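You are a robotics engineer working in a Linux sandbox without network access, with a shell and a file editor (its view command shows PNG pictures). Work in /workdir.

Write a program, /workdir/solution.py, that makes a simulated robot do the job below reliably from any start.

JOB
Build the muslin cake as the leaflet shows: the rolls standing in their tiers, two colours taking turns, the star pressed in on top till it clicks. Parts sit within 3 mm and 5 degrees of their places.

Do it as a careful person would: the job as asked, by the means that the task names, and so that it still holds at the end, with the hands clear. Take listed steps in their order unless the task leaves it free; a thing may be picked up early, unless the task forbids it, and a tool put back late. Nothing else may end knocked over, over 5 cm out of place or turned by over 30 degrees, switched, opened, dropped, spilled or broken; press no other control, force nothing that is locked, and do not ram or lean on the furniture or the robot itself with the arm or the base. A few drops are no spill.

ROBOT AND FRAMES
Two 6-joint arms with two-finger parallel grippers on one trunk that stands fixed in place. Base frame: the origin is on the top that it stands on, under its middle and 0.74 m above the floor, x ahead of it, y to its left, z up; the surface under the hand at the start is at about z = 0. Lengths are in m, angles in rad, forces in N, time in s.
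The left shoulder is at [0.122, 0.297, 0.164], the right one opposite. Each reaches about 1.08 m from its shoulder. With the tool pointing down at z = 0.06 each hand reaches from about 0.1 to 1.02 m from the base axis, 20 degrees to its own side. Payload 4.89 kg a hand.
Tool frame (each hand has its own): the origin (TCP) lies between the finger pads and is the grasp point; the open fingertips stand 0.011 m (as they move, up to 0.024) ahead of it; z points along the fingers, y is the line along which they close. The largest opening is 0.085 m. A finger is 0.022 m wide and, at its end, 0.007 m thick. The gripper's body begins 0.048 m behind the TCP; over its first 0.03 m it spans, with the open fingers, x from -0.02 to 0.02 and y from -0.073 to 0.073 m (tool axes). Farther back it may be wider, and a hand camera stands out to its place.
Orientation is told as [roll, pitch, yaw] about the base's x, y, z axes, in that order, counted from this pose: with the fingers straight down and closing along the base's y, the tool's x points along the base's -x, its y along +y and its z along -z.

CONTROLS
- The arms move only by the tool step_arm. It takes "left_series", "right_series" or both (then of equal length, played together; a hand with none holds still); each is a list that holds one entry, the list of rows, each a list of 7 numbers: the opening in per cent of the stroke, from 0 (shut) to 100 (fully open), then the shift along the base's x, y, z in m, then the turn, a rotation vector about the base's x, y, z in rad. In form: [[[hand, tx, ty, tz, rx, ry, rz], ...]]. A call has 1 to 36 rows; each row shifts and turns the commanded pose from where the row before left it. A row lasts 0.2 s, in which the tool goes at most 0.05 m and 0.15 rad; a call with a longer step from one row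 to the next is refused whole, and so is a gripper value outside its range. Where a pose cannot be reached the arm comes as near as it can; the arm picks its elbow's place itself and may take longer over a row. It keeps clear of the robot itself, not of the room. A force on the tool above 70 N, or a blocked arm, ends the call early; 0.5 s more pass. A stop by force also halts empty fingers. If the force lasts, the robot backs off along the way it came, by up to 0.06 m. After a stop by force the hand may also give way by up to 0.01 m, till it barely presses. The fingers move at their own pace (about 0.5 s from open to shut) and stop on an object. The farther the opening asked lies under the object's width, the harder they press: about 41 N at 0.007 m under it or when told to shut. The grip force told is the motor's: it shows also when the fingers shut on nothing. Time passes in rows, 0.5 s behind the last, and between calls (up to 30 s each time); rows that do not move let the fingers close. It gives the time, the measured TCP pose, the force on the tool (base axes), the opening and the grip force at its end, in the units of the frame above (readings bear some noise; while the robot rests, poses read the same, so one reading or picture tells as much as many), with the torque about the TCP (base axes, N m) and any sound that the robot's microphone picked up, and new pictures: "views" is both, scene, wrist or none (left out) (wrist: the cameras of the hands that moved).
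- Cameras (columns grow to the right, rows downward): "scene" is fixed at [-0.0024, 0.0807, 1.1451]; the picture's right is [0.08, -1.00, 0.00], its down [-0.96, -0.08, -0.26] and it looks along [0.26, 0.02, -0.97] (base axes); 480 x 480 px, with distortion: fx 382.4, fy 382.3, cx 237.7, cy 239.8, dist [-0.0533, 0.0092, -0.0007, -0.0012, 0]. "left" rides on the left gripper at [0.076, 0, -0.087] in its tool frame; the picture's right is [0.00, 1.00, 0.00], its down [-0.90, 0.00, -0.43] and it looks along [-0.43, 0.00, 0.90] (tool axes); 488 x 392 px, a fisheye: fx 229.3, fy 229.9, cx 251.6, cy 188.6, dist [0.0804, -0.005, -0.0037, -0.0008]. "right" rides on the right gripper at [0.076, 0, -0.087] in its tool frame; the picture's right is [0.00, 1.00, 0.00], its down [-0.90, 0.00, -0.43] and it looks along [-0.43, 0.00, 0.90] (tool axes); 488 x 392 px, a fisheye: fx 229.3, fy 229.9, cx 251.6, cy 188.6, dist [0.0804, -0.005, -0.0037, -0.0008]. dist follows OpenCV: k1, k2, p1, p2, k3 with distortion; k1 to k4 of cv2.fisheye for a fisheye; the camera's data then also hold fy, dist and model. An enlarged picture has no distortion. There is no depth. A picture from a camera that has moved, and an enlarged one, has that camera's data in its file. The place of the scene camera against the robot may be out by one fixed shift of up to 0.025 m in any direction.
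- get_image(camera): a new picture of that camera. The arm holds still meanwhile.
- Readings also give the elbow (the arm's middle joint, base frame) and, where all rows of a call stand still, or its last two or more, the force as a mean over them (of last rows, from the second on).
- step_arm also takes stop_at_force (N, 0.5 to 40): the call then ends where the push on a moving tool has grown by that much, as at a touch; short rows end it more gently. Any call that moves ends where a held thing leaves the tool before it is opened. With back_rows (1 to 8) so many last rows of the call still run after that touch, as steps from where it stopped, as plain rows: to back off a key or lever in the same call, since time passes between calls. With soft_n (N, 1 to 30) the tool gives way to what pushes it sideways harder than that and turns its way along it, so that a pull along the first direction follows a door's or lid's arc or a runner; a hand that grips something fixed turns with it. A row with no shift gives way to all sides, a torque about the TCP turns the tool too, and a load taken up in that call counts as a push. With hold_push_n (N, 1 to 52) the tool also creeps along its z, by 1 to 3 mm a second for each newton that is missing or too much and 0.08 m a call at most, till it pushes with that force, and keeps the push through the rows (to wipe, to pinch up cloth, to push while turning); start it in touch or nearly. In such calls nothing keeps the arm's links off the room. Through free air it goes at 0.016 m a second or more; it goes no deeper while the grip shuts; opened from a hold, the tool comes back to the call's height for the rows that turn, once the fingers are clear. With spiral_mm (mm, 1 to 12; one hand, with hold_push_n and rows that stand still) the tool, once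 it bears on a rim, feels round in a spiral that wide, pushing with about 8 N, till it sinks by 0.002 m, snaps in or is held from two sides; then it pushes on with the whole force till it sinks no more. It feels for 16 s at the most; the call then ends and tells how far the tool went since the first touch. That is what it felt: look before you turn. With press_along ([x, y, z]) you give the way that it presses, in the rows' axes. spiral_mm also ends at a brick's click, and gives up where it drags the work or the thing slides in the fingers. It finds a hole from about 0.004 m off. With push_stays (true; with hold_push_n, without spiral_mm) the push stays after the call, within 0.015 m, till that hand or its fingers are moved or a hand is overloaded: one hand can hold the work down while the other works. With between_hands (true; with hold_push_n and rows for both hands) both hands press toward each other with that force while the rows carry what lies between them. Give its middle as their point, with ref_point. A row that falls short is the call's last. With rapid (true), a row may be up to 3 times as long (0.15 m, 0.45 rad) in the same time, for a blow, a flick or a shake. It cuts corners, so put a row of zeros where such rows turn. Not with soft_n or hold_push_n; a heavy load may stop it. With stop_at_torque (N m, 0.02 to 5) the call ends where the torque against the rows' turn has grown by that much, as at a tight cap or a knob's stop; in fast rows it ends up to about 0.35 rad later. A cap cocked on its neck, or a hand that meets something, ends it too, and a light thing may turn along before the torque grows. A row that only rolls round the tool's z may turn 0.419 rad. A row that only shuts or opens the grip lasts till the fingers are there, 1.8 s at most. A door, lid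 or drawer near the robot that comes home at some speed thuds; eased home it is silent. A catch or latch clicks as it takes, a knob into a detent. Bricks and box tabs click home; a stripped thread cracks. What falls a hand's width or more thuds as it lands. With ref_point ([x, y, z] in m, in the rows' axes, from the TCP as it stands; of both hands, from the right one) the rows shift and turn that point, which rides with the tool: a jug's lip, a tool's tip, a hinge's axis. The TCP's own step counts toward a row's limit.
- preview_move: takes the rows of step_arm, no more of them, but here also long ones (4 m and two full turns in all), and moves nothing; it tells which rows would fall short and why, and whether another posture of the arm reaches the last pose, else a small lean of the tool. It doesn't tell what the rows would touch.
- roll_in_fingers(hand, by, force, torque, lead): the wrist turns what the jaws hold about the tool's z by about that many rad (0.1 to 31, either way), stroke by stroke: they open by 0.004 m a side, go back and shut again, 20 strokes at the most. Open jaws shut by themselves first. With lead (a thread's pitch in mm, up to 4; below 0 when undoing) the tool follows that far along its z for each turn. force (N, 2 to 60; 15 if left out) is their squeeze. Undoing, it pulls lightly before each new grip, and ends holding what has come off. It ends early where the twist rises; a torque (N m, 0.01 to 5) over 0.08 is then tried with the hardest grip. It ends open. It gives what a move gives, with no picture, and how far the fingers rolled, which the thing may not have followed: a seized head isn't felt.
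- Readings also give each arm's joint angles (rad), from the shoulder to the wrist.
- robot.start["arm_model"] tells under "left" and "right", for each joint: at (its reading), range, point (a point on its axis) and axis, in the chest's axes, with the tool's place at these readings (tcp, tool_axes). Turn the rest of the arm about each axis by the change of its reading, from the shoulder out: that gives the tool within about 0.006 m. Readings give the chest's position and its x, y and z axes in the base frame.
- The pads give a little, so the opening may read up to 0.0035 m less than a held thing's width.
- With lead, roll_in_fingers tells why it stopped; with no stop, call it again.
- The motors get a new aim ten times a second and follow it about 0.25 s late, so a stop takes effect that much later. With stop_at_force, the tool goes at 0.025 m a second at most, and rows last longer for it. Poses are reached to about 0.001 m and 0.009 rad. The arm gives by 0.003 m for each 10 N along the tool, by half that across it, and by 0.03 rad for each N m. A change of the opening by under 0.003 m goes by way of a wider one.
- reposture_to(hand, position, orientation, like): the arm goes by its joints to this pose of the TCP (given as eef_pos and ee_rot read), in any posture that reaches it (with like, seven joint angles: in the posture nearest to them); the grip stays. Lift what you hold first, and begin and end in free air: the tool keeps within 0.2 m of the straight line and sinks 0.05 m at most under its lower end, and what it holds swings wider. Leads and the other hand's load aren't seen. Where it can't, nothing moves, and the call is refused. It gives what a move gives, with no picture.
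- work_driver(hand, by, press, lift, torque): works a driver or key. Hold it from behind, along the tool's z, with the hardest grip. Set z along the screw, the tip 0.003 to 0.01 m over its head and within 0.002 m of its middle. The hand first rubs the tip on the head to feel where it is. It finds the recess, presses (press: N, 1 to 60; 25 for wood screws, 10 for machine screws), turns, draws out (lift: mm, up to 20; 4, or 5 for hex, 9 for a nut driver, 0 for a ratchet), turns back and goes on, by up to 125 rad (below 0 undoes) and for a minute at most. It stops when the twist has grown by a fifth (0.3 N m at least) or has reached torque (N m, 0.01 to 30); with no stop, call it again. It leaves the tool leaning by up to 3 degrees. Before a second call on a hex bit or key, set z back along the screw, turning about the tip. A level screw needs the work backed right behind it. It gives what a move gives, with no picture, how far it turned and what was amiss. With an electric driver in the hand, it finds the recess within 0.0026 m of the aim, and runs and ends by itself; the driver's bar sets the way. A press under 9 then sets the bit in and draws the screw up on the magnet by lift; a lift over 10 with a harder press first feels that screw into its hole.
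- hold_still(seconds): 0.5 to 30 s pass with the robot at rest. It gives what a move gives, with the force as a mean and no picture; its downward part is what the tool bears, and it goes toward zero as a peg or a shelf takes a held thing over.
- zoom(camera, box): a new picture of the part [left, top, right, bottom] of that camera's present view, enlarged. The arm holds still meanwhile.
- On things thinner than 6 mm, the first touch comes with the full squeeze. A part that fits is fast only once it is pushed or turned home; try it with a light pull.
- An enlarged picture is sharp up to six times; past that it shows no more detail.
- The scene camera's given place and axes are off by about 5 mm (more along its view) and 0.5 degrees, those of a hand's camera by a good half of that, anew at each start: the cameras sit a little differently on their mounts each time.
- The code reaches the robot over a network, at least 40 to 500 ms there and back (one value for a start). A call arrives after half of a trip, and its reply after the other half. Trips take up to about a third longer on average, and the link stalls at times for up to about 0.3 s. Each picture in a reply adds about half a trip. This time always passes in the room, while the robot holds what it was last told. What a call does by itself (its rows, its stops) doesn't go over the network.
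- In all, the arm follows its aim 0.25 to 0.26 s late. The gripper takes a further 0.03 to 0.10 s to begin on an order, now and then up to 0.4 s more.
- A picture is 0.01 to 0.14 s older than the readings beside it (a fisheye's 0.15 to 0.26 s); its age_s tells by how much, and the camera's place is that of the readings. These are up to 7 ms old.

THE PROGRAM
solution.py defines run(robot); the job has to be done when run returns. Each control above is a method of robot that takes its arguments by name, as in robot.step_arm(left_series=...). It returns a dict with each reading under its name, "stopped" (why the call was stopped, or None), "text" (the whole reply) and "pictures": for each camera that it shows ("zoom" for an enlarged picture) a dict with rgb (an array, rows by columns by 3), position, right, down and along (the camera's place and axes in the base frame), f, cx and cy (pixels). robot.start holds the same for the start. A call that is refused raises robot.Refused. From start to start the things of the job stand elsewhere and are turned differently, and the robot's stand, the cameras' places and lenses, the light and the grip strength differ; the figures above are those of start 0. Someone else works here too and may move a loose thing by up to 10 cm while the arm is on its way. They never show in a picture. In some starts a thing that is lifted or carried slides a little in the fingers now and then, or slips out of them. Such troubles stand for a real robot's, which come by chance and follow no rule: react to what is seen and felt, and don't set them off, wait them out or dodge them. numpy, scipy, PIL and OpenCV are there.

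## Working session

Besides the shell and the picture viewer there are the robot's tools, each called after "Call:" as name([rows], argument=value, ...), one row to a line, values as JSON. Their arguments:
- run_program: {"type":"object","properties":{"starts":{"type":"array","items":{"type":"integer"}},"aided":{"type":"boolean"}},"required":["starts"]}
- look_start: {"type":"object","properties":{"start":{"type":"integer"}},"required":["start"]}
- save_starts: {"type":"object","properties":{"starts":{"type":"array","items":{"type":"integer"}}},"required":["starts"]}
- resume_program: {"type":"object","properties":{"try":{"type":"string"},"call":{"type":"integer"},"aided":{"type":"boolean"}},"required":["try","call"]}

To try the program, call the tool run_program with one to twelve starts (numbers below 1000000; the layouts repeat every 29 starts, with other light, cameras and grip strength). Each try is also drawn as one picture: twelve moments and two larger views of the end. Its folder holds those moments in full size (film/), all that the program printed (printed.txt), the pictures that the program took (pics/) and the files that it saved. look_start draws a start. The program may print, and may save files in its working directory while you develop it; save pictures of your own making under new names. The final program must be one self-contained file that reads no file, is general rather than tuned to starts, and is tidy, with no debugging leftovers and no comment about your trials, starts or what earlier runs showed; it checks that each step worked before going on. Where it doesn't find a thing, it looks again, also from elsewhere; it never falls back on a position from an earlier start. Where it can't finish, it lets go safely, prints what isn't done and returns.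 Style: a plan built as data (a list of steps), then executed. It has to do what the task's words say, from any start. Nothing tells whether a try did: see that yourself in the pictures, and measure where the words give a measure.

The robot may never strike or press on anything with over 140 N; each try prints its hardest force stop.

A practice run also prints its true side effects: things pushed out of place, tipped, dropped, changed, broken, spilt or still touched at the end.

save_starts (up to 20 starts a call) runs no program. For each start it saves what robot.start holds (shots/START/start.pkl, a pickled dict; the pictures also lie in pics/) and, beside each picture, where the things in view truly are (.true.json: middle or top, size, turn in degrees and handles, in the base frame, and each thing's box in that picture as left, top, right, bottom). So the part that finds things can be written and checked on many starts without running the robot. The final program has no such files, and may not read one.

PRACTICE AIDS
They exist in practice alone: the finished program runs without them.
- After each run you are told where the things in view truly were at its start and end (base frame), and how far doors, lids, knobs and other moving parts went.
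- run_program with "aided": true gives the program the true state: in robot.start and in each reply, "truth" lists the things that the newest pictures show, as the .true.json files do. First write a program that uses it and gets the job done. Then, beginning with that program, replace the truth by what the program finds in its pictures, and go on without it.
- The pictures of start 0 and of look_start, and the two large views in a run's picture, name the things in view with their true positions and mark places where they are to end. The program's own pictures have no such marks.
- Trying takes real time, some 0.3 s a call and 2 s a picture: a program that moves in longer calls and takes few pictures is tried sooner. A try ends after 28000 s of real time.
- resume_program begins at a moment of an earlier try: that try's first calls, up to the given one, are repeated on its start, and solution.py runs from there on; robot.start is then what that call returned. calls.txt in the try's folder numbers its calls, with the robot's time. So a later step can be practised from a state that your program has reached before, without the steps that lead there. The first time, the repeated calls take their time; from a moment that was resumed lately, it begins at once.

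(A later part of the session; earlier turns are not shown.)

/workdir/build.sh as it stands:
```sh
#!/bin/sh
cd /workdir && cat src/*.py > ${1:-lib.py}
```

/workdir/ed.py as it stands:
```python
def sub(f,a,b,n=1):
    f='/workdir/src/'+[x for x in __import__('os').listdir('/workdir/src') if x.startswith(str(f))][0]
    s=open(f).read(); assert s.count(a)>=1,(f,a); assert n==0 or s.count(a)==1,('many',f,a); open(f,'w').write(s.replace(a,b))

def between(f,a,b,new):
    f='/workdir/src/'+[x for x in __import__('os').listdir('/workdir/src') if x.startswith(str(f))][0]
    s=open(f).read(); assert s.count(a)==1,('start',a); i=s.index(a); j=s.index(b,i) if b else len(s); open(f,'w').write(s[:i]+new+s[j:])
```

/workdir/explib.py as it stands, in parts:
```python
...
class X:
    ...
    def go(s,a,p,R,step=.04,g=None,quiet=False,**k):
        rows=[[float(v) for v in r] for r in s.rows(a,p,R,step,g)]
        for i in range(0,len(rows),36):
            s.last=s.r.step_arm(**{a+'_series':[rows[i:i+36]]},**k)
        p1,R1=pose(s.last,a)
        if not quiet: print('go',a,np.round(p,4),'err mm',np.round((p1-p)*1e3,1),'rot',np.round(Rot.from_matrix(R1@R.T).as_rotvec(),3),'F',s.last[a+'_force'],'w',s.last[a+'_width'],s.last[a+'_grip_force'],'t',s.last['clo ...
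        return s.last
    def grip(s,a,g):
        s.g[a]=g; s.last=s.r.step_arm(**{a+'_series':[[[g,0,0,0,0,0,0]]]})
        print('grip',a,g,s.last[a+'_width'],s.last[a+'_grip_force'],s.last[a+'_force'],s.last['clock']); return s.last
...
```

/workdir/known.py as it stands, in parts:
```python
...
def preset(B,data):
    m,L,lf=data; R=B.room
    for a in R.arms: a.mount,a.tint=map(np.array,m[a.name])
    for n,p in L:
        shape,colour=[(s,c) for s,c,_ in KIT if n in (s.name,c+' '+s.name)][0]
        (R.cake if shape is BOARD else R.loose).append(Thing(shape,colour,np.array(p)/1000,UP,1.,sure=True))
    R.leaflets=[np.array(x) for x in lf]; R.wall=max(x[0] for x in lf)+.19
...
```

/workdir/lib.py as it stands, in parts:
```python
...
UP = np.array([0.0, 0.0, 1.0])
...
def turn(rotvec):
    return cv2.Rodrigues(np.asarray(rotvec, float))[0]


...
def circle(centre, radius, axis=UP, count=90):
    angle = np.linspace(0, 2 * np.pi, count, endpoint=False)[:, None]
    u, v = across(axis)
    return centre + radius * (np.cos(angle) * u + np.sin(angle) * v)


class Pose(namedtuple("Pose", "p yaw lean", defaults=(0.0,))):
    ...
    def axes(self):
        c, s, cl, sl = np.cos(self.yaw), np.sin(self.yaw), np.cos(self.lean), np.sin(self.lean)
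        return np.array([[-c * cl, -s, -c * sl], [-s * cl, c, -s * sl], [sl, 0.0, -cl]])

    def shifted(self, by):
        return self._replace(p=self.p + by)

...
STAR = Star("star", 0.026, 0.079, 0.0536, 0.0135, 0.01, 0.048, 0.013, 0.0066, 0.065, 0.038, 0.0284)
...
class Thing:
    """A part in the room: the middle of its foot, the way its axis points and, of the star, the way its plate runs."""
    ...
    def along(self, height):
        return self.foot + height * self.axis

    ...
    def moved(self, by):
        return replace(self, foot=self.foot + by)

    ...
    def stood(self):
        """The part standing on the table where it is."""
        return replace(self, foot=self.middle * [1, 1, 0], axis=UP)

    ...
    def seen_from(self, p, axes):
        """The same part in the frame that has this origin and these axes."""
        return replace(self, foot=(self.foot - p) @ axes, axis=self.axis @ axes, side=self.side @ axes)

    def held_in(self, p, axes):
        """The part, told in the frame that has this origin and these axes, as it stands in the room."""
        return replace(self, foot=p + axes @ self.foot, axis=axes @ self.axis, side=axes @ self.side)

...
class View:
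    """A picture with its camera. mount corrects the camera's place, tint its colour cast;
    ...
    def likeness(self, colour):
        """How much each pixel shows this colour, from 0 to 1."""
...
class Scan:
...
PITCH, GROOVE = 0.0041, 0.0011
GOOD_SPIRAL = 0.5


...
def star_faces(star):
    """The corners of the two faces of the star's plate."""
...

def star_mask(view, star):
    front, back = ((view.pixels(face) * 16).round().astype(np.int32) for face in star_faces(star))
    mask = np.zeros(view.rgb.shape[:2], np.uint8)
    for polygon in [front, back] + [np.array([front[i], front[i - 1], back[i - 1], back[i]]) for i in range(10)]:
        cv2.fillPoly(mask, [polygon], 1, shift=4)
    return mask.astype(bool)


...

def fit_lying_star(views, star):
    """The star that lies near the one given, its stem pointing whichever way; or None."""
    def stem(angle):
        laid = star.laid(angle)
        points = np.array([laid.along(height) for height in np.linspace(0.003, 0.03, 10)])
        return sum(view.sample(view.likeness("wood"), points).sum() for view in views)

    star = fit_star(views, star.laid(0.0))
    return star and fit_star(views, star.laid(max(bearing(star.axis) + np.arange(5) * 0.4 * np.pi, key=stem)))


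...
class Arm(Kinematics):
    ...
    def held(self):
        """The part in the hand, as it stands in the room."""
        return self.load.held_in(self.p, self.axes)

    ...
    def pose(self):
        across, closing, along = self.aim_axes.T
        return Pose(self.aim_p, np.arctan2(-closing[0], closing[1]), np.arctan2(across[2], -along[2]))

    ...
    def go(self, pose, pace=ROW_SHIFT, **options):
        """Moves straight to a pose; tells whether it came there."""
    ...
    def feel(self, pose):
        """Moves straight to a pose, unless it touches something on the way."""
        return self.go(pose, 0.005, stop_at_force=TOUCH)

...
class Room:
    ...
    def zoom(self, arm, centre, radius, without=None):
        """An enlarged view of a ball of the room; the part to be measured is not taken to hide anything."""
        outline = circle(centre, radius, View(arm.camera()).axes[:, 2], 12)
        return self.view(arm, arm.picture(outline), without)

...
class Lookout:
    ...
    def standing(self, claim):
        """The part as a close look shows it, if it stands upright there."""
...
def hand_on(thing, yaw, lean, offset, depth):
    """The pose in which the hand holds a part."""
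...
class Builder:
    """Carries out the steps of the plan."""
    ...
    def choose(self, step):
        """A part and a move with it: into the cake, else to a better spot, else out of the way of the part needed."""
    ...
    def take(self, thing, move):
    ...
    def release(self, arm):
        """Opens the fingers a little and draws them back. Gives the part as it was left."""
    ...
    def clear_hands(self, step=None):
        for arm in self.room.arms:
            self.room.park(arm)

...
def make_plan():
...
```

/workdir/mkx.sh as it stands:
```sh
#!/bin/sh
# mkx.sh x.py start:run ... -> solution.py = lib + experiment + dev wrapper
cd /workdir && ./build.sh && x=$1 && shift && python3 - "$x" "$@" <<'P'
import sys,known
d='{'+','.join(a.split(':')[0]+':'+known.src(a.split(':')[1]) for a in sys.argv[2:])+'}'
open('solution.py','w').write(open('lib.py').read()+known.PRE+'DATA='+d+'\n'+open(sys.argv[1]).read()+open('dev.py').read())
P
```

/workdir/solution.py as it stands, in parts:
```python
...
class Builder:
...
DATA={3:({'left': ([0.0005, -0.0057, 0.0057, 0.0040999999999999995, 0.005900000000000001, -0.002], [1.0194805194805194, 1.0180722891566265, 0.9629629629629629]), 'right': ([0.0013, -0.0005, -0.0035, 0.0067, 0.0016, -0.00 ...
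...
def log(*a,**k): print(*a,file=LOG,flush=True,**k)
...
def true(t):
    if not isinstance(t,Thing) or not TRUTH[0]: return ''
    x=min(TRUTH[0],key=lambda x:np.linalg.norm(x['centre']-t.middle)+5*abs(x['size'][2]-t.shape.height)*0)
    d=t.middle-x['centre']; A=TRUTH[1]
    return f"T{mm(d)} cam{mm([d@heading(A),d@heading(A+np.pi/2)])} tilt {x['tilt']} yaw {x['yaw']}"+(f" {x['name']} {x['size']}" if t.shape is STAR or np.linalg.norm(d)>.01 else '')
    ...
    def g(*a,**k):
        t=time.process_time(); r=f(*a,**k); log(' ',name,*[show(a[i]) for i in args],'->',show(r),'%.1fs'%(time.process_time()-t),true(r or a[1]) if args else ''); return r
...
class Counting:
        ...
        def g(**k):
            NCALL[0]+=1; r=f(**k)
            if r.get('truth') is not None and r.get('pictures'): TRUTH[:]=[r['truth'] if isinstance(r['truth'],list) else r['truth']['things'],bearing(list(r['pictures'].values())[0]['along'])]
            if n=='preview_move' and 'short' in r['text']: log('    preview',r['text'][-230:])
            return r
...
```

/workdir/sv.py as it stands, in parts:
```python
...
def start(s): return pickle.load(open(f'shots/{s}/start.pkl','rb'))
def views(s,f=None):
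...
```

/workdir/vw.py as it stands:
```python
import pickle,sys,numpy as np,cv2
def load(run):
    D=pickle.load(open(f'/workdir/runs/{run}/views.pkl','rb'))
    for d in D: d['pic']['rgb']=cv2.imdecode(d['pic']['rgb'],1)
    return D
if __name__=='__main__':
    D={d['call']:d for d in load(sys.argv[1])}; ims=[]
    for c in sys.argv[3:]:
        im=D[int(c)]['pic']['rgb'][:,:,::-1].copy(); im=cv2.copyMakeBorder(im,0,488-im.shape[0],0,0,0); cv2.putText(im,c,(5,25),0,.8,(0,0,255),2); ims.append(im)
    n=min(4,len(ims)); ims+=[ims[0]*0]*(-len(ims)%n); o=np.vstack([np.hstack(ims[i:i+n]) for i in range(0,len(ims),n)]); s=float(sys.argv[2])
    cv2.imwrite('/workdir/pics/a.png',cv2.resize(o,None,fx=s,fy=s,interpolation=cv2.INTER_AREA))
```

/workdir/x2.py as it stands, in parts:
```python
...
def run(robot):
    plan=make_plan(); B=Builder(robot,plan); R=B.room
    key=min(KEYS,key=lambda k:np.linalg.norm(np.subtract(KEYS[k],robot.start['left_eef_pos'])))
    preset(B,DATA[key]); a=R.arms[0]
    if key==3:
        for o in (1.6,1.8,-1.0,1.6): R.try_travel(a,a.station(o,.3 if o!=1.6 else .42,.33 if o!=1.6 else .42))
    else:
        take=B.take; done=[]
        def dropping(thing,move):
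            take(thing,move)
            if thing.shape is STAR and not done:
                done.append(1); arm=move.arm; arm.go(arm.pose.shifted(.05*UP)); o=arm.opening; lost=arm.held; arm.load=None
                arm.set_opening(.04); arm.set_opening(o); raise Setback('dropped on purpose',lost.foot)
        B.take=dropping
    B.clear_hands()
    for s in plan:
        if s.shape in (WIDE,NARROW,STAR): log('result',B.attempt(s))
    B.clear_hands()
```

```bash
cd /workdir && sed -n 150,191p runs/019_start10/log.txt | sed 's/stopped in row \([0-9]*\).*the force on the tool changed.*command[^{]*/STOP\1/' | cut -c1-200; grep -n "pic " runs/019_start10/log.txt | sed -n '/pic 1[5-9][0-9]\|pic 2[01][0-9]/p'; cat /tmp/sim1.txt
```

```text
    mv 145 l 1 P([228.2, 77.6, 288.6],1.57,0.00) err [0.5, 0.2, 0.0] [-3, 2, -4] F [0.4, -1.7, 0.0] w 10.0 stop_at_force   
    mv 146 l 11 P([228.2, 77.6, 261.0],1.57,0.00) err [0.3, 0.0, 24.6] [-3, 2, -4] F [-0.1, -0.9, 2.0] w 10.0 stop_at_force soft_n STOP4
    mv 147 l 1 P([228.5, 77.6, 288.6],1.57,0.01) err [-0.5, -0.1, -1.0] [0, 2, 0] F [0.5, -0.5, -0.1] w 10.0   
    mv 148 l 1 P([228.2, 74.1, 288.6],1.57,0.00) err [-0.0, 0.3, -0.6] [-3, 2, -4] F [-0.2, -0.1, 0.1] w 10.0 stop_at_force   
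    mv 149 l 11 P([228.2, 74.1, 261.6],1.57,0.00) err [0.6, 0.1, 23.8] [-3, 2, -4] F [0.0, -0.6, 0.8] w 10.0 stop_at_force soft_n STOP5
    mv 150 l 1 P([228.8, 74.2, 288.4],1.57,0.01) err [0.0, 0.1, -0.7] [0, 2, 0] F [0.4, -0.5, -0.1] w 10.0   
    mv 151 l 1 P([226.7, 76.7, 288.4],1.57,0.00) err [0.2, 0.2, -0.7] [-3, 2, -4] F [0.7, 0.1, 0.0] w 10.0 stop_at_force   
    mv 152 l 11 P([226.7, 76.7, 261.7],1.57,0.00) err [0.4, 0.1, 23.4] [-3, 2, -4] F [0.9, -0.5, 1.4] w 10.0 stop_at_force soft_n STOP5
    mv 153 l 1 P([227.1, 76.8, 288.1],1.57,0.01) err [-0.2, -0.2, 0.2] [0, 2, 0] F [-0.3, 0.3, -0.7] w 10.0   
    mv 154 l 1 P([226.7, 75.0, 288.1],1.57,0.00) err [-0.2, 0.5, 0.0] [-3, 2, -4] F [0.2, -0.2, 0.6] w 10.0 stop_at_force   
    mv 155 l 1 P([227.1, 74.6, 288.1],1.57,0.00) err [-0.3, -0.3, -0.2] [-3, 2, -4] F [0.4, 0.5, -0.3] w 10.0   
    mv 156 l 1 P([227.1, 75.2, 288.1],1.57,0.00) err [-0.6, 0.4, -0.2] [-3, 2, -4] F [-0.4, -0.7, -1.1] w 10.0   
    mv 157 l 1 P([227.3, 75.0, 288.1],1.57,0.00) err [-0.8, 0.5, -0.3] [-3, 2, -4] F [0.4, 0.5, 0.7] w 10.0   
    mv 158 l 1 P([227.5, 74.8, 288.1],1.57,0.00) err [-1.0, 0.7, -0.3] [-3, 2, -4] F [0.9, 0.0, 0.3] w 10.0   
    mv 159 l 11 P([227.5, 74.8, 261.3],1.57,0.00) err [0.2, -0.3, 23.7] [-3, 2, -4] F [-0.9, 0.2, 3.0] w 10.0 stop_at_force soft_n STOP5
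    mv 160 l 1 P([227.7, 74.5, 288.0],1.57,0.01) err [-1.2, -0.3, -0.6] [0, 2, 0] F [0.2, -0.4, 0.0] w 10.0   
    mv 161 l 1 P([229.7, 76.7, 288.0],1.57,0.00) err [-0.5, 0.0, -0.1] [-3, 2, -4] F [-0.9, 0.4, -0.4] w 10.0 stop_at_force   
    mv 162 l 1 P([230.3, 76.9, 288.0],1.57,0.00) err [-0.0, -0.1, -0.4] [-3, 2, -4] F [0.0, -0.4, -0.3] w 10.0   
    mv 163 l 11 P([230.3, 76.9, 261.4],1.57,0.00) err [0.3, -0.3, 23.3] [-3, 2, -4] F [-0.5, 0.3, 2.0] w 10.0 stop_at_force soft_n STOP5
    mv 164 l 1 P([230.6, 76.6, 287.7],1.57,0.01) err [-0.3, 0.2, -0.3] [0, 2, 0] F [-0.4, -0.1, -0.3] w 10.0   
    mv 165 l 1 P([229.7, 75.0, 287.7],1.57,0.00) err [-0.3, 1.5, 0.3] [-3, 2, -4] F [0.4, 0.5, 0.2] w 10.0 stop_at_force   
    mv 166 l 1 P([230.1, 73.7, 287.7],1.57,0.00) err [-1.0, 0.5, 0.3] [-3, 2, -4] F [0.2, 0.0, 0.0] w 10.0   
    mv 167 l 1 P([230.7, 74.4, 287.7],1.57,0.00) err [-0.4, 0.2, 0.4] [-3, 2, -4] F [-0.1, 0.1, -1.3] w 10.0   
    mv 168 l 1 P([230.5, 74.7, 287.7],1.57,0.00) err [-0.6, 0.8, -0.8] [-3, 2, -4] F [0.7, -0.6, -0.3] w 10.0   
    mv 169 l 11 P([230.5, 74.7, 261.8],1.57,0.00) err [-0.3, 0.6, 22.7] [-3, 2, -4] F [0.1, 1.1, 1.3] w 10.0 stop_at_force soft_n STOP5
    mv 170 l 1 P([230.2, 75.3, 287.5],1.57,0.01) err [-0.1, 0.1, -0.6] [0, 2, 0] F [0.1, -0.6, -0.5] w 10.0   
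    mv 171 l 1 P([227.2, 77.6, 287.5],1.57,0.00) err [0.4, 0.5, -0.5] [-3, 2, -4] F [-0.5, 0.6, -0.1] w 10.0 stop_at_force   
    mv 172 l 11 P([227.2, 77.6, 261.5],1.57,0.00) err [0.8, 0.7, 21.7] [-3, 2, -4] F [0.3, 0.2, 0.5] w 10.0 stop_at_force soft_n STOP5
    mv 173 l 1 P([228.0, 78.3, 286.2],1.57,0.01) err [0.0, 0.8, 0.2] [0, 2, 0] F [0.7, 0.4, 0.2] w 10.0   
    mv 174 l 1 P([229.2, 74.1, 286.2],1.57,0.00) err [-0.3, 0.7, -0.1] [-3, 2, -4] F [0.3, -0.1, 1.1] w 10.0 stop_at_force   
    mv 175 l 1 P([229.6, 73.6, 286.2],1.57,0.00) err [-0.5, 0.2, -0.1] [-3, 2, -4] F [0.0, 0.4, -0.3] w 10.0   
    mv 176 l 1 P([229.8, 74.0, 286.2],1.57,0.00) err [-0.6, -0.2, -0.1] [-3, 2, -4] F [-0.4, -0.4, 0.0] w 10.0   
    mv 177 l 1 P([229.9, 74.2, 286.2],1.57,0.00) err [-0.8, -0.4, -0.1] [-3, 2, -4] F [0.3, 0.3, 0.4] w 10.0   
    mv 178 l 1 P([230.0, 74.5, 286.2],1.57,0.00) err [0.3, 0.0, 0.0] [-3, 2, -4] F [0.4, -0.4, -0.4] w 10.0   
    mv 179 l 10 P([230.0, 74.5, 261.0],1.57,0.00) err [0.2, -0.1, 23.0] [-3, 2, -4] F [0.0, -0.5, 1.1] w 10.0 stop_at_force soft_n STOP4
    mv 180 l 1 P([230.2, 74.4, 287.0],1.57,0.01) err [0.0, 0.3, -0.5] [0, 2, 0] F [0.1, 0.2, -0.7] w 10.0   
    mv 181 l 1 P([226.2, 75.8, 287.0],1.57,0.00) err [0.7, -0.0, -0.7] [-3, 2, -4] F [0.1, -0.2, -0.4] w 10.0 stop_at_force   
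    mv 182 l 1 P([225.7, 76.0, 287.0],1.57,0.00) err [0.1, -0.7, 0.2] [-3, 2, -4] F [0.1, 0.0, 0.1] w 10.0   
    mv 183 l 1 P([226.1, 76.5, 287.0],1.57,0.00) err [0.2, 0.4, 0.2] [-3, 2, -4] F [1.2, -0.4, -0.7] w 10.0   
    mv 184 l 1 P([226.2, 76.1, 287.0],1.57,0.00) err [0.0, 0.7, 0.2] [-3, 2, -4] F [-0.1, 0.7, 0.1] w 10.0   
    mv 185 l 1 P([226.3, 75.7, 287.0],1.57,0.00) err [0.3, 0.2, 0.0] [-3, 2, -4] F [-0.7, 0.6, -0.4] w 10.0   
    mv 186 l 11 P([226.3, 75.7, 261.0],1.57,0.00) err [0.5, -0.3, 22.7] [-3, 2, -4] F [0.2, -0.2, 1.9] w 10.0 stop_at_force soft_n STOP5
212:    pic 208 left zoom
220:    pic 216 left zoom
```

```bash
cd /workdir && sed -n 118,149p runs/019_start10/log.txt | sed 's/stopped in row \([0-9]*\).*the force on the tool changed.*command[^{]*/STOP\1/' | cut -c1-200; P=$(grep "pic " runs/019_start10/log.txt | awk '$2>115 && $2<220 {print $2}' | tr '\n' ' '); echo $P; python3 vw.py 019_start10 0.75 $P
```

```text
    mv 113 l 1 P([364.6, 450.4, 107.7],0.54,0.00) err [-1.0, -1.8, -0.1] [-2, 3, 0] F [-0.4, 0.4, 0.5] w 23.4   
    mv 114 l 10 P([364.6, 450.4, 65.7],0.54,0.00) err [-1.4, -1.0, -0.2] [-1, 2, 0] F [-0.4, 0.1, 0.2] w 23.4 stop_at_force   
    mv 115 l 1 P([364.6, 450.4, 65.7],0.54,0.00) err [-1.4, -1.1, -0.2] [-1, 2, 0] F [0.4, -0.3, 0.7] w 10.0   
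    mv 116 l 3 P([364.6, 450.4, 77.7],0.54,0.00) err [-2.0, -0.8, -0.2] [-1, 2, 0] F [0.3, 0.4, 0.0] w 10.0   
    mv 117 l 6 P([364.0, 449.0, 145.7],0.54,0.00) err [-1.3, -1.9, 0.3] [-2, 3, 0] F [-0.3, -0.2, -0.8] w 10.0   
    mv 119 l 16 P([228.8, 155.7, 315.0],1.57,0.00) err [-1.4, -0.5, -1.1] [-7, 2, -4] F [0.6, -0.5, -0.9] w 10.0   
    pic 120 left zoom
  fit_tray <narrow tier [228.8, 75.9, 164.0] ax[0.0, 0.0] s0.00> -> <narrow tier [228.2, 76.3, 164.0] ax[0.0, 0.0] s0.96> 0.1s T[0.2, 0.3, 0.0] cam[0.3, -0.2] tilt 0 yaw 137.0
    mv 121 l 6 P([228.2, 75.8, 285.0],1.57,0.00) err [-0.9, -2.2, 3.8] [2, 0, -3] F [-0.2, 2.2, 9.4] w 10.0   
    mv 122 l 1 P([228.2, 75.8, 285.0],1.57,0.00) err [-0.3, -0.8, 1.5] [-3, 4, -4] F [-2.0, 0.7, 11.4] w 10.0   
    mv 123 l 1 P([228.2, 75.8, 282.0],1.57,0.00) err [-0.1, -0.9, 4.4] [-3, 2, -4] F [0.3, 0.7, 2.3] w 10.0 stop_at_force STOP1
    mv 124 l 11 P([228.1, 74.9, 261.0],1.57,0.01) err [0.3, 1.0, 25.1] [0, 2, 0] F [0.0, 0.1, 1.5] w 10.0 stop_at_force soft_n STOP4
    mv 125 l 1 P([228.4, 75.9, 289.1],1.57,0.01) err [0.0, 0.0, -1.1] [0, 2, 0] F [0.6, 0.4, 0.9] w 10.0   
    mv 126 l 1 P([227.7, 76.7, 289.1],1.57,0.00) err [0.1, -0.1, 0.0] [-3, 2, -4] F [0.3, 0.1, 0.0] w 10.0 stop_at_force   
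    mv 127 l 11 P([227.7, 76.7, 261.0],1.57,0.00) err [0.2, -0.3, 25.4] [-3, 2, -4] F [-0.6, 0.8, 1.7] w 10.0 stop_at_force soft_n STOP4
    mv 128 l 1 P([227.9, 76.4, 289.4],1.57,0.01) err [0.2, 0.1, -0.8] [0, 2, 0] F [-0.8, 0.3, 0.6] w 10.0   
    mv 129 l 1 P([228.7, 75.0, 289.4],1.57,0.00) err [-0.1, -0.1, -0.9] [-3, 2, -4] F [0.3, -0.4, 0.1] w 10.0 stop_at_force   
    mv 130 l 11 P([228.7, 75.0, 261.9],1.57,0.00) err [0.4, -0.2, 24.3] [-3, 2, -4] F [-1.5, -0.2, 0.6] w 10.0 stop_at_force soft_n STOP5
    mv 131 l 1 P([229.1, 74.8, 289.2],1.57,0.01) err [-0.1, 0.0, 0.2] [0, 2, 0] F [0.0, 0.2, -0.6] w 10.0   
    mv 132 l 1 P([227.2, 75.8, 289.2],1.57,0.00) err [0.1, -0.1, 0.0] [-3, 2, -4] F [-0.2, -0.1, 0.2] w 10.0 stop_at_force   
    mv 133 l 11 P([227.2, 75.8, 261.0],1.57,0.00) err [0.4, -0.4, 24.6] [-3, 2, -4] F [-1.2, -0.9, 1.4] w 10.0 stop_at_force soft_n STOP5
    mv 134 l 1 P([227.6, 75.4, 288.6],1.57,0.01) err [-0.2, 0.0, -0.4] [0, 2, 0] F [0.9, -0.4, -0.2] w 10.0   
    mv 135 l 1 P([227.7, 75.0, 288.6],1.57,0.00) err [-0.2, 0.3, -0.4] [-3, 2, -4] F [0.3, -0.1, -0.1] w 10.0 stop_at_force   
    mv 136 l 11 P([227.7, 75.0, 261.4],1.57,0.00) err [-0.0, 0.0, 24.5] [-3, 2, -4] F [-0.1, -0.1, 1.5] w 10.0 stop_at_force soft_n STOP5
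    mv 137 l 1 P([227.7, 75.0, 288.9],1.57,0.01) err [-0.6, 0.9, 0.5] [0, 2, 0] F [-0.5, 0.0, -0.1] w 10.0   
    mv 138 l 1 P([228.7, 76.7, 288.9],1.57,0.00) err [0.1, 0.8, 0.3] [-3, 2, -4] F [-0.4, -0.9, 1.0] w 10.0 stop_at_force   
    mv 139 l 1 P([228.8, 76.1, 288.9],1.57,0.00) err [0.0, 0.4, 0.3] [-3, 2, -4] F [0.1, -0.9, 0.6] w 10.0   
    mv 140 l 11 P([228.8, 76.1, 260.7],1.57,0.00) err [0.6, 0.2, 25.1] [-3, 2, -4] F [0.2, 0.3, 1.8] w 10.0 stop_at_force soft_n STOP5
    mv 141 l 1 P([229.4, 76.3, 288.8],1.57,0.01) err [-0.2, 0.1, -0.7] [0, 2, 0] F [0.4, -0.1, -0.9] w 10.0   
    mv 142 l 1 P([229.2, 75.8, 288.8],1.57,0.00) err [0.1, 0.5, -0.7] [-3, 2, -4] F [0.5, 0.6, -0.1] w 10.0 stop_at_force   
    mv 143 l 11 P([229.2, 75.8, 261.7],1.57,0.00) err [0.4, 0.2, 23.9] [-3, 2, -4] F [0.1, -0.5, 1.5] w 10.0 stop_at_force soft_n STOP4
    mv 144 l 1 P([229.6, 76.0, 288.6],1.57,0.01) err [-0.2, -0.1, 0.0] [0, 2, 0] F [1.0, 0.4, -0.2] w 10.0   
120 208 216
```

View /workdir/pics/a.png

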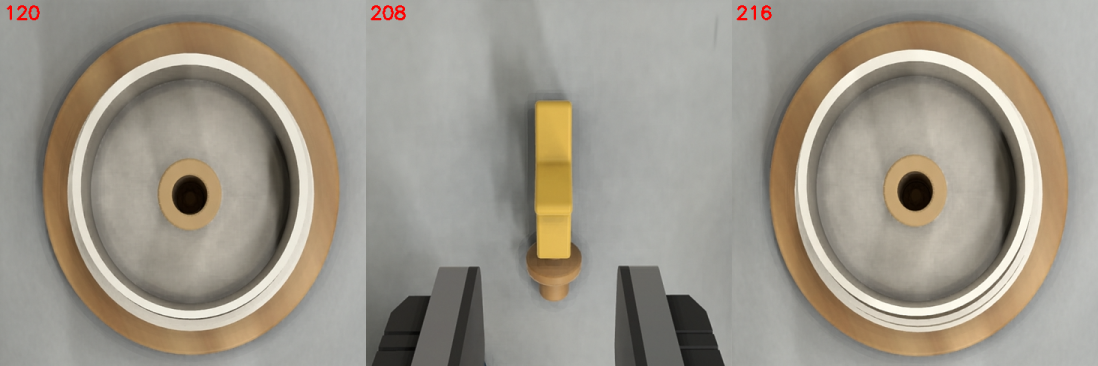

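```bash
cd /workdir
cat > x3.py <<'E'
KEYS={3: [0.331, 0.34, 0.338], 5: [0.56, 0.041, 0.282], 10: [0.637, 0.342, 0.29]}
def run(robot):
    plan=make_plan(); B=Builder(robot,plan); R=B.room
    key=min(KEYS,key=lambda k:np.linalg.norm(np.subtract(KEYS[k],robot.start['left_eef_pos'])))
    preset(B,DATA[key]); B.clear_hands()
    star=[t for t in R.loose if t.shape is STAR][0]; found=B.lookout.standing(star); star.foot,star.side=found.foot*[1,1,0],found.side
    thing,move=B.choose(plan[-2]); arm=move.arm; yaw=move.grip.yaw
    for lean,off,depth in [(0,0,.038),(0,0,.033),(0,0,.027),(0,0,.048),(.1,0,.038),(-.1,0,.038),(-.2,0,.03),(.2,0,.03),(0,.003,.038)]:
        B.take(star,move._replace(grip=hand_on(star,yaw,lean,off,depth)))
        back=arm.pose; arm.go(back.shifted(.1*UP)); log('grip force',arm.reply[arm.name+'_grip_force'])
        R.zoom(arm,arm.held.along(.035),.05,arm.load)
        arm.go(back); rest=arm.pose.shifted(-arm.held.foot[2]*UP); arm.go(rest.shifted(.02*UP),.02); arm.feel(rest.shifted(-.01*UP)); log('foot',arm.held.foot)
        star=B.release(arm).stood(); R.loose.append(star)
    B.clear_hands()
E
./mkx.sh x3.py 5:017_start5 10:017_start10; cat /tmp/sim1.txt
```

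```text
9 0 0 board [0.33 0.39] ok ph 20 relays 5 sim 556 cpu 31
```

Call:
run_program(starts=[5,10], aided=true)

```text
start 5: the program ran to its end; ended at 240 s after 152 calls; force stops 0; side effects: none; picture: runs/020_start5/film.png
truly, at the start (base frame, m): cake board middle [0.174, -0.105, 0.059], turned 92.0 degrees; rolled muslin middle [0.503, -0.035, 0.038], turned -39.0 degrees; rolled muslin middle [0.287, 0.133, 0.038], turned 103.0 degrees; rolled muslin middle [0.237, 0.217, 0.038], turned 175.0 degrees; rolled muslin middle [0.297, 0.397, 0.038], turned 2.0 degrees; rolled muslin middle [0.217, 0.36, 0.038], turned 119.0 degrees; rolled muslin middle [0.236, 0.285, 0.038], turned 168.0 degrees; wide cake tier middle [0.475, 0.209, 0.04], turned -90.0 degrees; rolled face cloth middle [0.149, 0.041, 0.029], turned 114.0 degrees; rolled face cloth middle [0.354, -0.26, 0.029], turned -125.0 degrees; rolled face cloth middle [0.242, -0.31, 0.029], turned -48.0 degrees; rolled face cloth middle [0.389, -0.053, 0.029], turned 144.0 degrees; rolled face cloth middle [0.405, -0.198, 0.029], turned -170.0 degrees; narrow cake tier middle [0.483, -0.237, 0.025], turned -92.0 degrees; rolled sock middle [0.306, -0.403, 0.022], turned 109.0 degrees; rolled sock middle [0.353, -0.403, 0.022], turned -98.0 degrees
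truly, at the end (base frame, m): cake board middle [0.174, -0.105, 0.059], turned 92.0 degrees; rolled muslin middle [0.503, -0.035, 0.038], turned -39.0 degrees; rolled muslin middle [0.287, 0.133, 0.038], turned 103.0 degrees; rolled muslin middle [0.237, 0.217, 0.038], turned 175.0 degrees; rolled muslin middle [0.297, 0.397, 0.038], turned 2.0 degrees; rolled muslin middle [0.217, 0.36, 0.038], turned 119.0 degrees; rolled muslin middle [0.236, 0.285, 0.038], turned 168.0 degrees; wide cake tier middle [0.475, 0.209, 0.04], turned -90.0 degrees; rolled face cloth middle [0.149, 0.041, 0.029], turned 114.0 degrees; rolled face cloth middle [0.354, -0.26, 0.029], turned -125.0 degrees; rolled face cloth middle [0.242, -0.31, 0.029], turned -48.0 degrees; rolled face cloth middle [0.389, -0.053, 0.029], turned 144.0 degrees; rolled face cloth middle [0.11, -0.276, 0.029], turned 108.0 degrees; rolled face cloth middle [0.405, -0.198, 0.029], turned -170.0 degrees; narrow cake tier middle [0.483, -0.237, 0.025], turned -92.0 degrees; rolled sock middle [0.306, -0.403, 0.022], turned 109.0 degrees

start 10: the program ran to its end; ended at 255 s after 162 calls; force stops 0; side effects: none; picture: runs/020_start10/film.png
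truly, at the start (base frame, m): cake board middle [0.229, 0.075, 0.059], turned -69.0 degrees; rolled muslin middle [0.173, 0.306, 0.038], turned 14.0 degrees; rolled muslin middle [0.469, 0.214, 0.038], turned 139.0 degrees; rolled muslin middle [0.445, 0.119, 0.038], turned 108.0 degrees; rolled muslin middle [0.341, 0.302, 0.038], turned 178.0 degrees; rolled muslin middle [0.637, 0.332, 0.038], turned 38.0 degrees; rolled muslin middle [0.167, 0.382, 0.038], turned 102.0 degrees; wide cake tier middle [0.466, 0.323, 0.04], turned -91.0 degrees; rolled face cloth middle [0.424, -0.132, 0.029], turned 9.0 degrees; rolled face cloth middle [0.293, -0.23, 0.029], turned 72.0 degrees; rolled face cloth middle [0.357, -0.348, 0.029], turned 117.0 degrees; rolled face cloth middle [0.26, -0.133, 0.029], turned -107.0 degrees; rolled face cloth middle [0.511, -0.165, 0.029], turned -163.0 degrees; narrow cake tier middle [0.474, -0.015, 0.025], turned 137.0 degrees; rolled sock middle [0.546, -0.334, 0.022], turned 175.0 degrees; rolled sock middle [0.362, -0.287, 0.022], turned 85.0 degrees
truly, at the end (base frame, m): cake board middle [0.229, 0.075, 0.059], turned -69.0 degrees; rolled muslin middle [0.469, 0.214, 0.038], turned 139.0 degrees; rolled muslin middle [0.445, 0.119, 0.038], turned 108.0 degrees; rolled muslin middle [0.341, 0.302, 0.038], turned 178.0 degrees; rolled muslin middle [0.637, 0.332, 0.038], turned 38.0 degrees; rolled muslin middle [0.167, 0.382, 0.038], turned 102.0 degrees; wide cake tier middle [0.466, 0.323, 0.04], turned -91.0 degrees; rolled face cloth middle [0.424, -0.132, 0.029], turned 9.0 degrees; rolled face cloth middle [0.293, -0.23, 0.029], turned 72.0 degrees; rolled face cloth middle [0.357, -0.348, 0.029], turned 117.0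 degrees; rolled face cloth middle [0.26, -0.133, 0.029], turned -107.0 degrees; rolled face cloth middle [0.511, -0.165, 0.029], turned -163.0 degrees; rolled face cloth middle [0.23, -0.24, 0.029], turned -3.0 degrees; narrow cake tier middle [0.474, -0.015, 0.025], turned 137.0 degrees; rolled sock middle [0.261, -0.293, 0.022], turned -132.0 degrees; rolled sock middle [0.546, -0.334, 0.022], turned 175.0 degrees
```

```bash
cd /workdir && grep "grip force\|^foot" runs/020_start10/log.txt | paste - - ; grep "grip force" runs/020_start5/log.txt | head -2; P=$(grep -A1 "grip force" runs/020_start10/log.txt | grep "pic " | awk '{print $2}' | head -8| tr '\n' ' '); echo $P; python3 vw.py 020_start10 0.7 $P; cat /tmp/sim1.txt
```

```text
grip force 17.8	foot [ 3.64153241e-01  4.48668888e-01 -2.00068994e-04]
grip force 17.8	foot [0.36394284 0.44916941 0.00490002]
grip force 17.3	foot [ 3.62712279e-01  4.47709020e-01 -2.94399221e-04]
grip force 17.8	foot [ 3.63112024e-01  4.47715636e-01 -3.02318649e-04]
grip force 17.7	foot [ 3.68420527e-01  4.51999616e-01 -1.98432368e-04]
grip force 17.8	foot [3.62602362e-01 4.47177791e-01 1.41043540e-06]
grip force 17.5	foot [ 3.51886442e-01  4.40614570e-01 -4.56224331e-06]
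grip force 17.5	foot [ 3.61465800e-01  4.45452892e-01 -1.97367867e-04]
grip force 17.3	foot [ 3.59818268e-01  4.44673984e-01 -4.03464754e-04]
grip force 23.8
grip force 26.8
22 36 53 68 84 101 120 137
9 0 0 board [0.33 0.39] ok ph 20 relays 5 sim 556 cpu 31
16 0 0 board [ 0.18 -0.19] ok ph -20 relays 11 sim 614 cpu 72
8 0 0 board [0.25 0.  ] ok ph 0 relays 1 sim 520 cpu 19
```

View /workdir/pics/a.png

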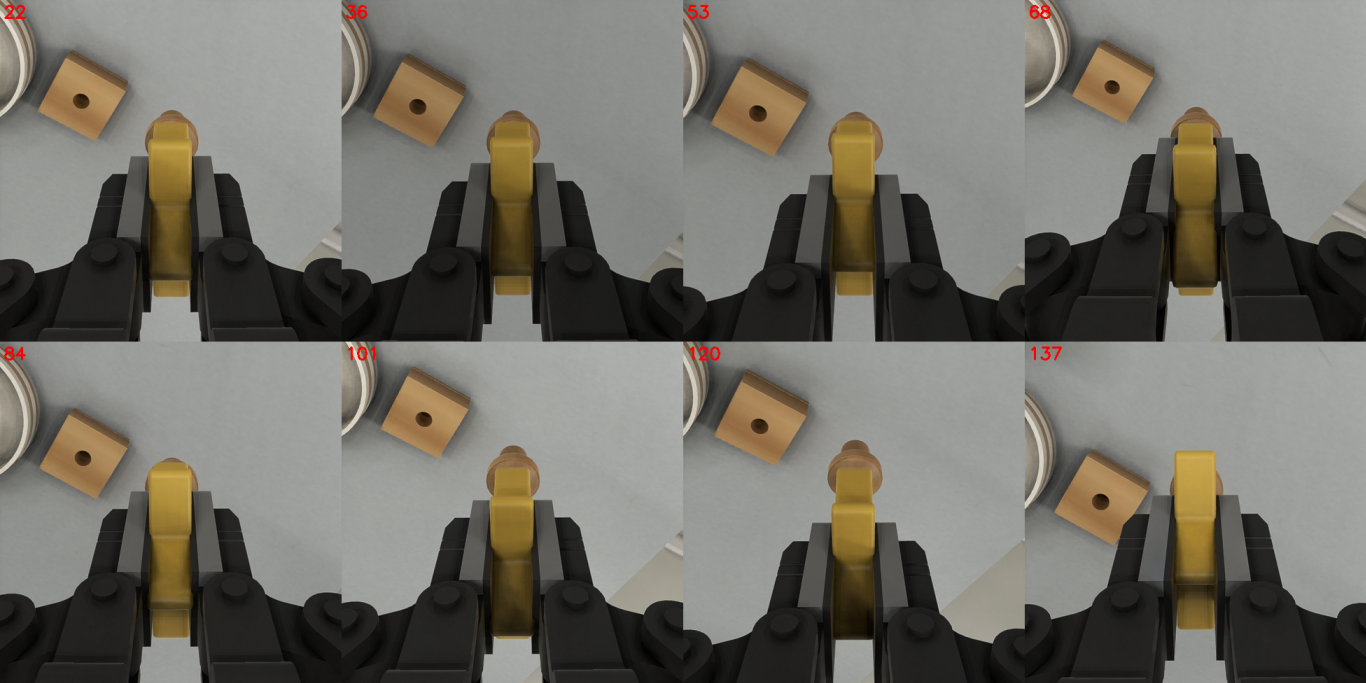

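```bash
cd /workdir && cat > e1.py <<'E'
from ed import sub, between
between(40,'def star_mask(view, star)','def fit_lying_star','''def star_masks(view, star):
    """Where the star's plate shows in a view, and where its wooden foot."""
    def mask(polygons):
        image = np.zeros(view.rgb.shape[:2], np.uint8)
        for polygon in polygons:
            cv2.fillPoly(image, [polygon], 1, shift=4)
        return image.astype(bool)

    def pixels(points):
        return (view.pixels(points) * 16).round().astype(np.int32)

    front, back = map(pixels, star_faces(star))
    plate = mask([front, back] + [np.array([front[i], front[i - 1], back[i - 1], back[i]]) for i in range(10)])
    foot = mask(cv2.convexHull(pixels(np.vstack([circle(star.along(height), radius, star.axis, 16) for height in ends])))
                for radius, *ends in STAR_FOOT)
    return plate, foot & ~plate


def match_star(views, changed, guesses):
    """Of the stars that changed makes from a few numbers, the one that the views show; or None."""
    guesses = np.array(list(guesses), float)
    near = changed(0 * guesses[0])
    gains = [[(2 * view.likeness(colour) - 1) * (view.depth > np.linalg.norm(near.top - view.centre))
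              for colour in ("gold", "wood")] for view in views]

    def misfit(by):
        return -sum(gain[mask].sum() for view, both in zip(views, gains)
                    for gain, mask in zip(both, star_masks(view, changed(by))))

    by = min(guesses, key=misfit)
    for size in (4.0, 2.0, 0.7):
        simplex = by + size * np.eye(len(by) + 1, len(by), -1)
        by = minimize(misfit, by, method="Nelder-Mead", options=dict(initial_simplex=simplex, xatol=0.03, fatol=3)).x
    star, scores = changed(by), []
    for view in views:
        gold, mask = view.likeness("gold"), star_masks(view, star)[0]
        border = cv2.dilate(mask.astype(np.uint8), np.ones((19, 19))).astype(bool) & ~mask
        scores.append(gold[mask].mean() - gold[border].mean() if mask.any() else 0.0)
    return replace(star, score=np.mean(scores)) if np.mean(scores) > GOOD_STAR else None


def fit_star(views, star):
    """The star that shows near the one given, with the same tilt; or None. Its height takes two views."""
    def changed(by):
        turned = star.held_in(np.zeros(3), turn(by[0] / 25 * UP))
        return turned.moved(star.middle + np.pad(by, (0, 4 - len(by)))[1:] / 1000 - turned.middle)

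    turns = np.arange(-4, 4) * (9.8 if star.upright else 3.9)
    return match_star(views, changed, itertools.product(turns, *[range(-12, 13, 6)] * 2, *[[0]] * (len(views) > 1)))


def fit_shifted_star(view, star, axes):
    """The star in a hand with these axes, which may have slid along the fingers or tipped between them."""
    def changed(by):
        turned = star.held_in(np.zeros(3), turn(by[1] / 50 * axes[:, 1]))
        return turned.moved(star.middle + by[0] / 1000 * axes[:, 2] - turned.middle)

    return match_star([view], changed, itertools.product(range(-12, 19, 3), range(-15, 16, 3)))


''')
sub(40,'GOOD_SPIRAL = 0.5\n','''GOOD_SPIRAL, GOOD_STAR = 0.5, 0.5
# Radius, lower end and upper end of the star's peg, collar and stem.
STAR_FOOT = [(0.005, 0.0, 0.013), (0.009, 0.013, 0.017), (0.0038, 0.017, 0.04)]
''')
E
python3 e1.py && ./build.sh && cat > t_held.py <<'E'
import vw,time,re,sys
from lib import *
ims=[]
for run in ('020_start10','020_start5'):
    D=[d for d in vw.load(run) if d['load']]; nom=None
    for d in D:
        v=View(d['pic'],d['mount'],d['tint']); A=d['axes']; _,_,f,a=d['load']; true=Thing(STAR,'gold',f,a,side=np.cross([0,1,0],a)); nom=nom or true
        t=time.time(); g=fit_shifted_star(v,nom.held_in(d['p'],A),A); dt=time.time()-t
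        if g is None: print('none'); continue
        l=g.seen_from(d['p'],A); ang=lambda a:round(float(np.degrees(np.arctan2(a[0],-a[2]))),1)
        print(d['call'],'true',np.round(f*1e3,1),ang(a),'fit err',np.round((l.foot-f)*1e3,1),round(ang(l.axis)-ang(a),1),'%.2f %.1fs'%(g.score,dt))
        im=v.rgb[:,:,::-1].copy()
        for m,c in zip(star_masks(v,true.held_in(d['p'],A)),[(0,0,255),(255,0,0)]): cv2.drawContours(im,cv2.findContours(m.astype(np.uint8),0,1)[0],-1,c,1)
        ims.append(np.hstack([im[110:460,190:300],np.repeat((v.likeness('gold')*255).astype(np.uint8)[110:460,200:290,None],3,2),np.repeat((v.likeness('wood')*255).astype(np.uint8)[110:460,200:290,None],3,2)]))
cv2.imwrite('pics/a.png',np.vstack([np.hstack([ims[i] for i in r]) for r in ([0,2,3,5,7],[9,11,12,14,16])]))
E
python3 t_held.py
```

```text
22 true [ 0.5 -0.  65.4] 0.0 fit err [-0.8  0.   0.2] 0.8 0.88 0.7s
36 true [-0. -0. 70.] -0.1 fit err [-1.4 -0.   1.6] 2.1 0.86 0.5s
53 true [ 0.5  0.  75.9] 0.2 fit err [-0.5  0.   0.9] 0.4 0.91 0.5s
68 true [-0.7 -0.  56.3] -0.2 fit err [-0.6 -0.   0.5] 2.0 0.83 0.5s
84 true [-4.7 -0.  64.1] 5.5 fit err [-0.8  0.   1.2] 0.9 0.90 0.5s
101 true [ 5.1 -0.  63.9] -5.7 fit err [-1.2  0.   0.7] 2.0 0.87 0.5s
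120 true [12.  -0.  71.2] -11.4 fit err [-1.5  0.   2.6] 0.6 0.79 0.5s
137 true [-11.1  -0.   71.7] 11.3 fit err [3.3 0.  1.5] -2.5 0.89 0.5s
154 true [ 3.9  0.  65.3] 0.1 fit err [-2.3 -0.   5.4] -1.3 0.81 0.4s
21 true [ 0.1  0.  65.7] 0.2 fit err [-0.3  0.   1.2] 0.3 0.89 0.5s
35 true [ 0.3  0.  69.6] -0.2 fit err [-1.4 -0.   1. ] 1.5 0.87 0.3s
49 true [ 0.3 -0.  76.1] -0.1 fit err [-0.5 -0.   1.5] 0.5 0.88 0.3s
63 true [ 0.6 -0.  55.2] 0.2 fit err [-1.1 -0.   1. ] 0.6 0.78 0.3s
79 true [-5.1 -0.  64.1] 5.6 fit err [-0.7 -0.   1.2] 0.9 0.87 0.3s
95 true [ 4.5  0.  64.1] -5.4 fit err [-0.7 -0.   0.2] 1.6 0.82 0.3s
111 true [11.2  0.  71.1] -11.6 fit err [-1.5 -0.   1.6] 1.4 0.78 0.3s
127 true [-11.7   0.   72.2] 11.5 fit err [ 3.3 -0.  -0.5] -2.2 0.86 0.3s
143 true [ 3.1 -0.  65.2] 0.0 fit err [-1.3  0.   3.2] -1.7 0.85 0.3s
```

View /workdir/pics/a.png

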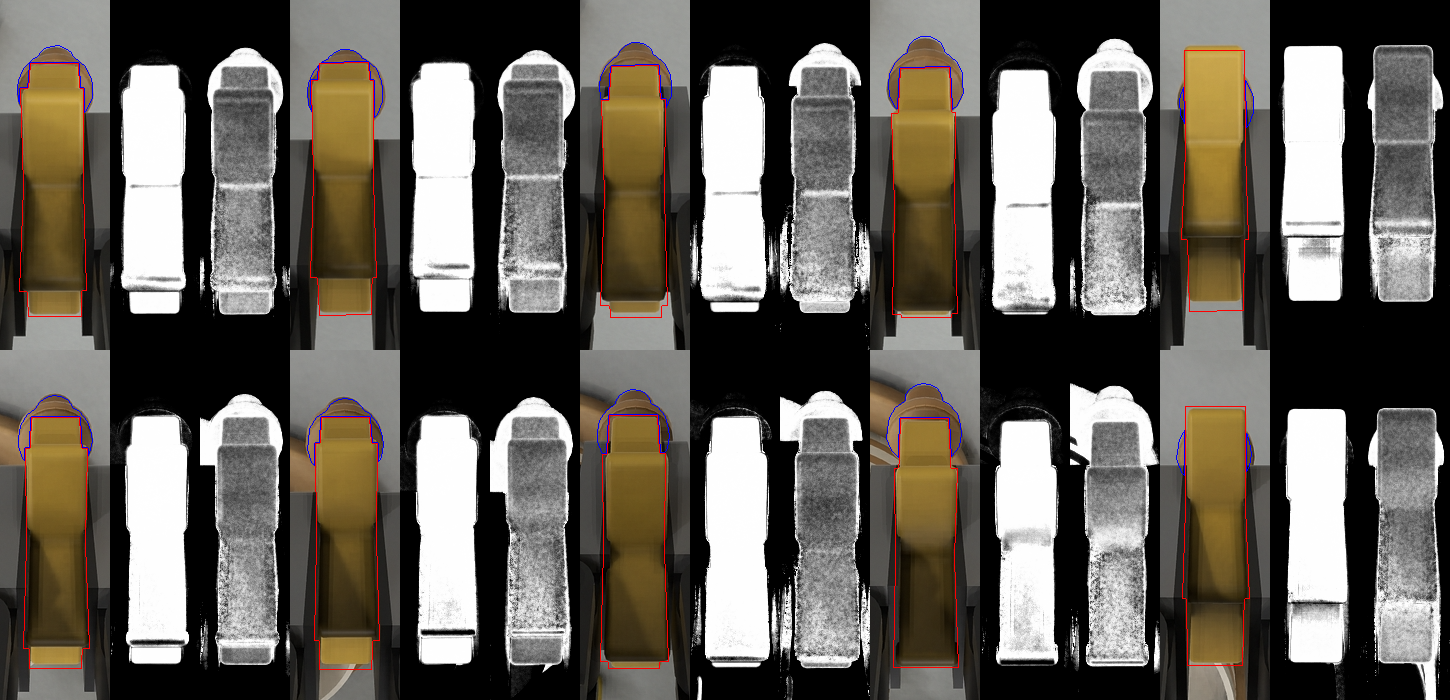

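```bash
cd /workdir && for r in 0.0255 0.025; do sed "s/Star(\"star\", 0.026,/Star(\"star\", $r,/" lib.py > lib2.py; echo $r; sed 's/from lib import/from lib2 import/' t_held.py > t_h2.py; python3 t_h2.py | cut -d' ' -f1,2- | sed 's/.*fit err//' | paste - - -; done; rm lib2.py t_h2.py
```

```text
0.0255
 [-0.7  0.   0.1] 0.7 0.89 0.7s	 [-0.3 -0.  -0.1] 0.9 0.87 0.4s	 [-0.5  0.   0.9] 0.3 0.90 0.4s
 [-0.5 -0.   0.1] 2.0 0.83 0.4s	 [-0.5  0.   0.8] 0.5 0.91 0.5s	 [-0.8  0.   0. ] 1.5 0.88 0.5s
 [-1.3  0.   2. ] 0.3 0.79 0.5s	 [2.1 0.  1.1] -1.1 0.89 0.5s	 [-2.1 -0.   5.2] -1.6 0.77 0.5s
 [-0.1  0.   0.8] 0.1 0.88 0.4s	 [-0.9  0.   0.1] 1.0 0.87 0.4s	 [-0.6  0.   1.4] 0.6 0.87 0.5s
 [-0.9 -0.   0.8] 0.4 0.77 0.5s	 [-0.5 -0.   1.1] 0.7 0.86 0.5s	 [-0.8 -0.  -0.4] 1.6 0.83 0.4s
 [-0.9  0.   1.4] 0.8 0.78 0.4s	 [ 3.1 -0.  -0.9] -2.1 0.87 0.5s	 [-1.2 -0.   2.6] -1.8 0.83 0.5s
0.025
 [-0.7  0.   0.1] 0.8 0.87 0.5s	 [-0.2  0.  -0.3] 0.8 0.86 0.5s	 [-0.5  0.   0.7] 0.3 0.87 0.5s
 [-0.5 -0.  -0.3] 2.0 0.83 0.6s	 [-0.3 -0.   0.3] 0.3 0.88 0.6s	 [-0.7  0.  -0.2] 1.4 0.88 0.4s
 [-1.3  0.   2.2] 0.3 0.76 0.5s	 [-0.   0.   0.4] 1.2 0.88 0.5s	 [-1.1 -0.   3.9] -2.5 0.74 0.5s
 [0.  0.  0.3] -0.1 0.86 0.5s	 [-0.5  0.  -0.4] 0.6 0.85 0.5s	 [-0.4  0.   1.1] 0.4 0.84 0.4s
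 [ 0.1 -0.  -0.1] -0.7 0.75 0.5s	 [0.  0.  0.1] 0.1 0.84 0.5s	 [-0.8 -0.   0.2] 1.7 0.84 0.4s
 [-0.9 -0.   1.4] 0.7 0.76 0.4s	 [ 1.6 -0.  -1.4] -0.5 0.87 0.4s	 [-0.9  0.   2.1] -2.2 0.80 0.4s
```

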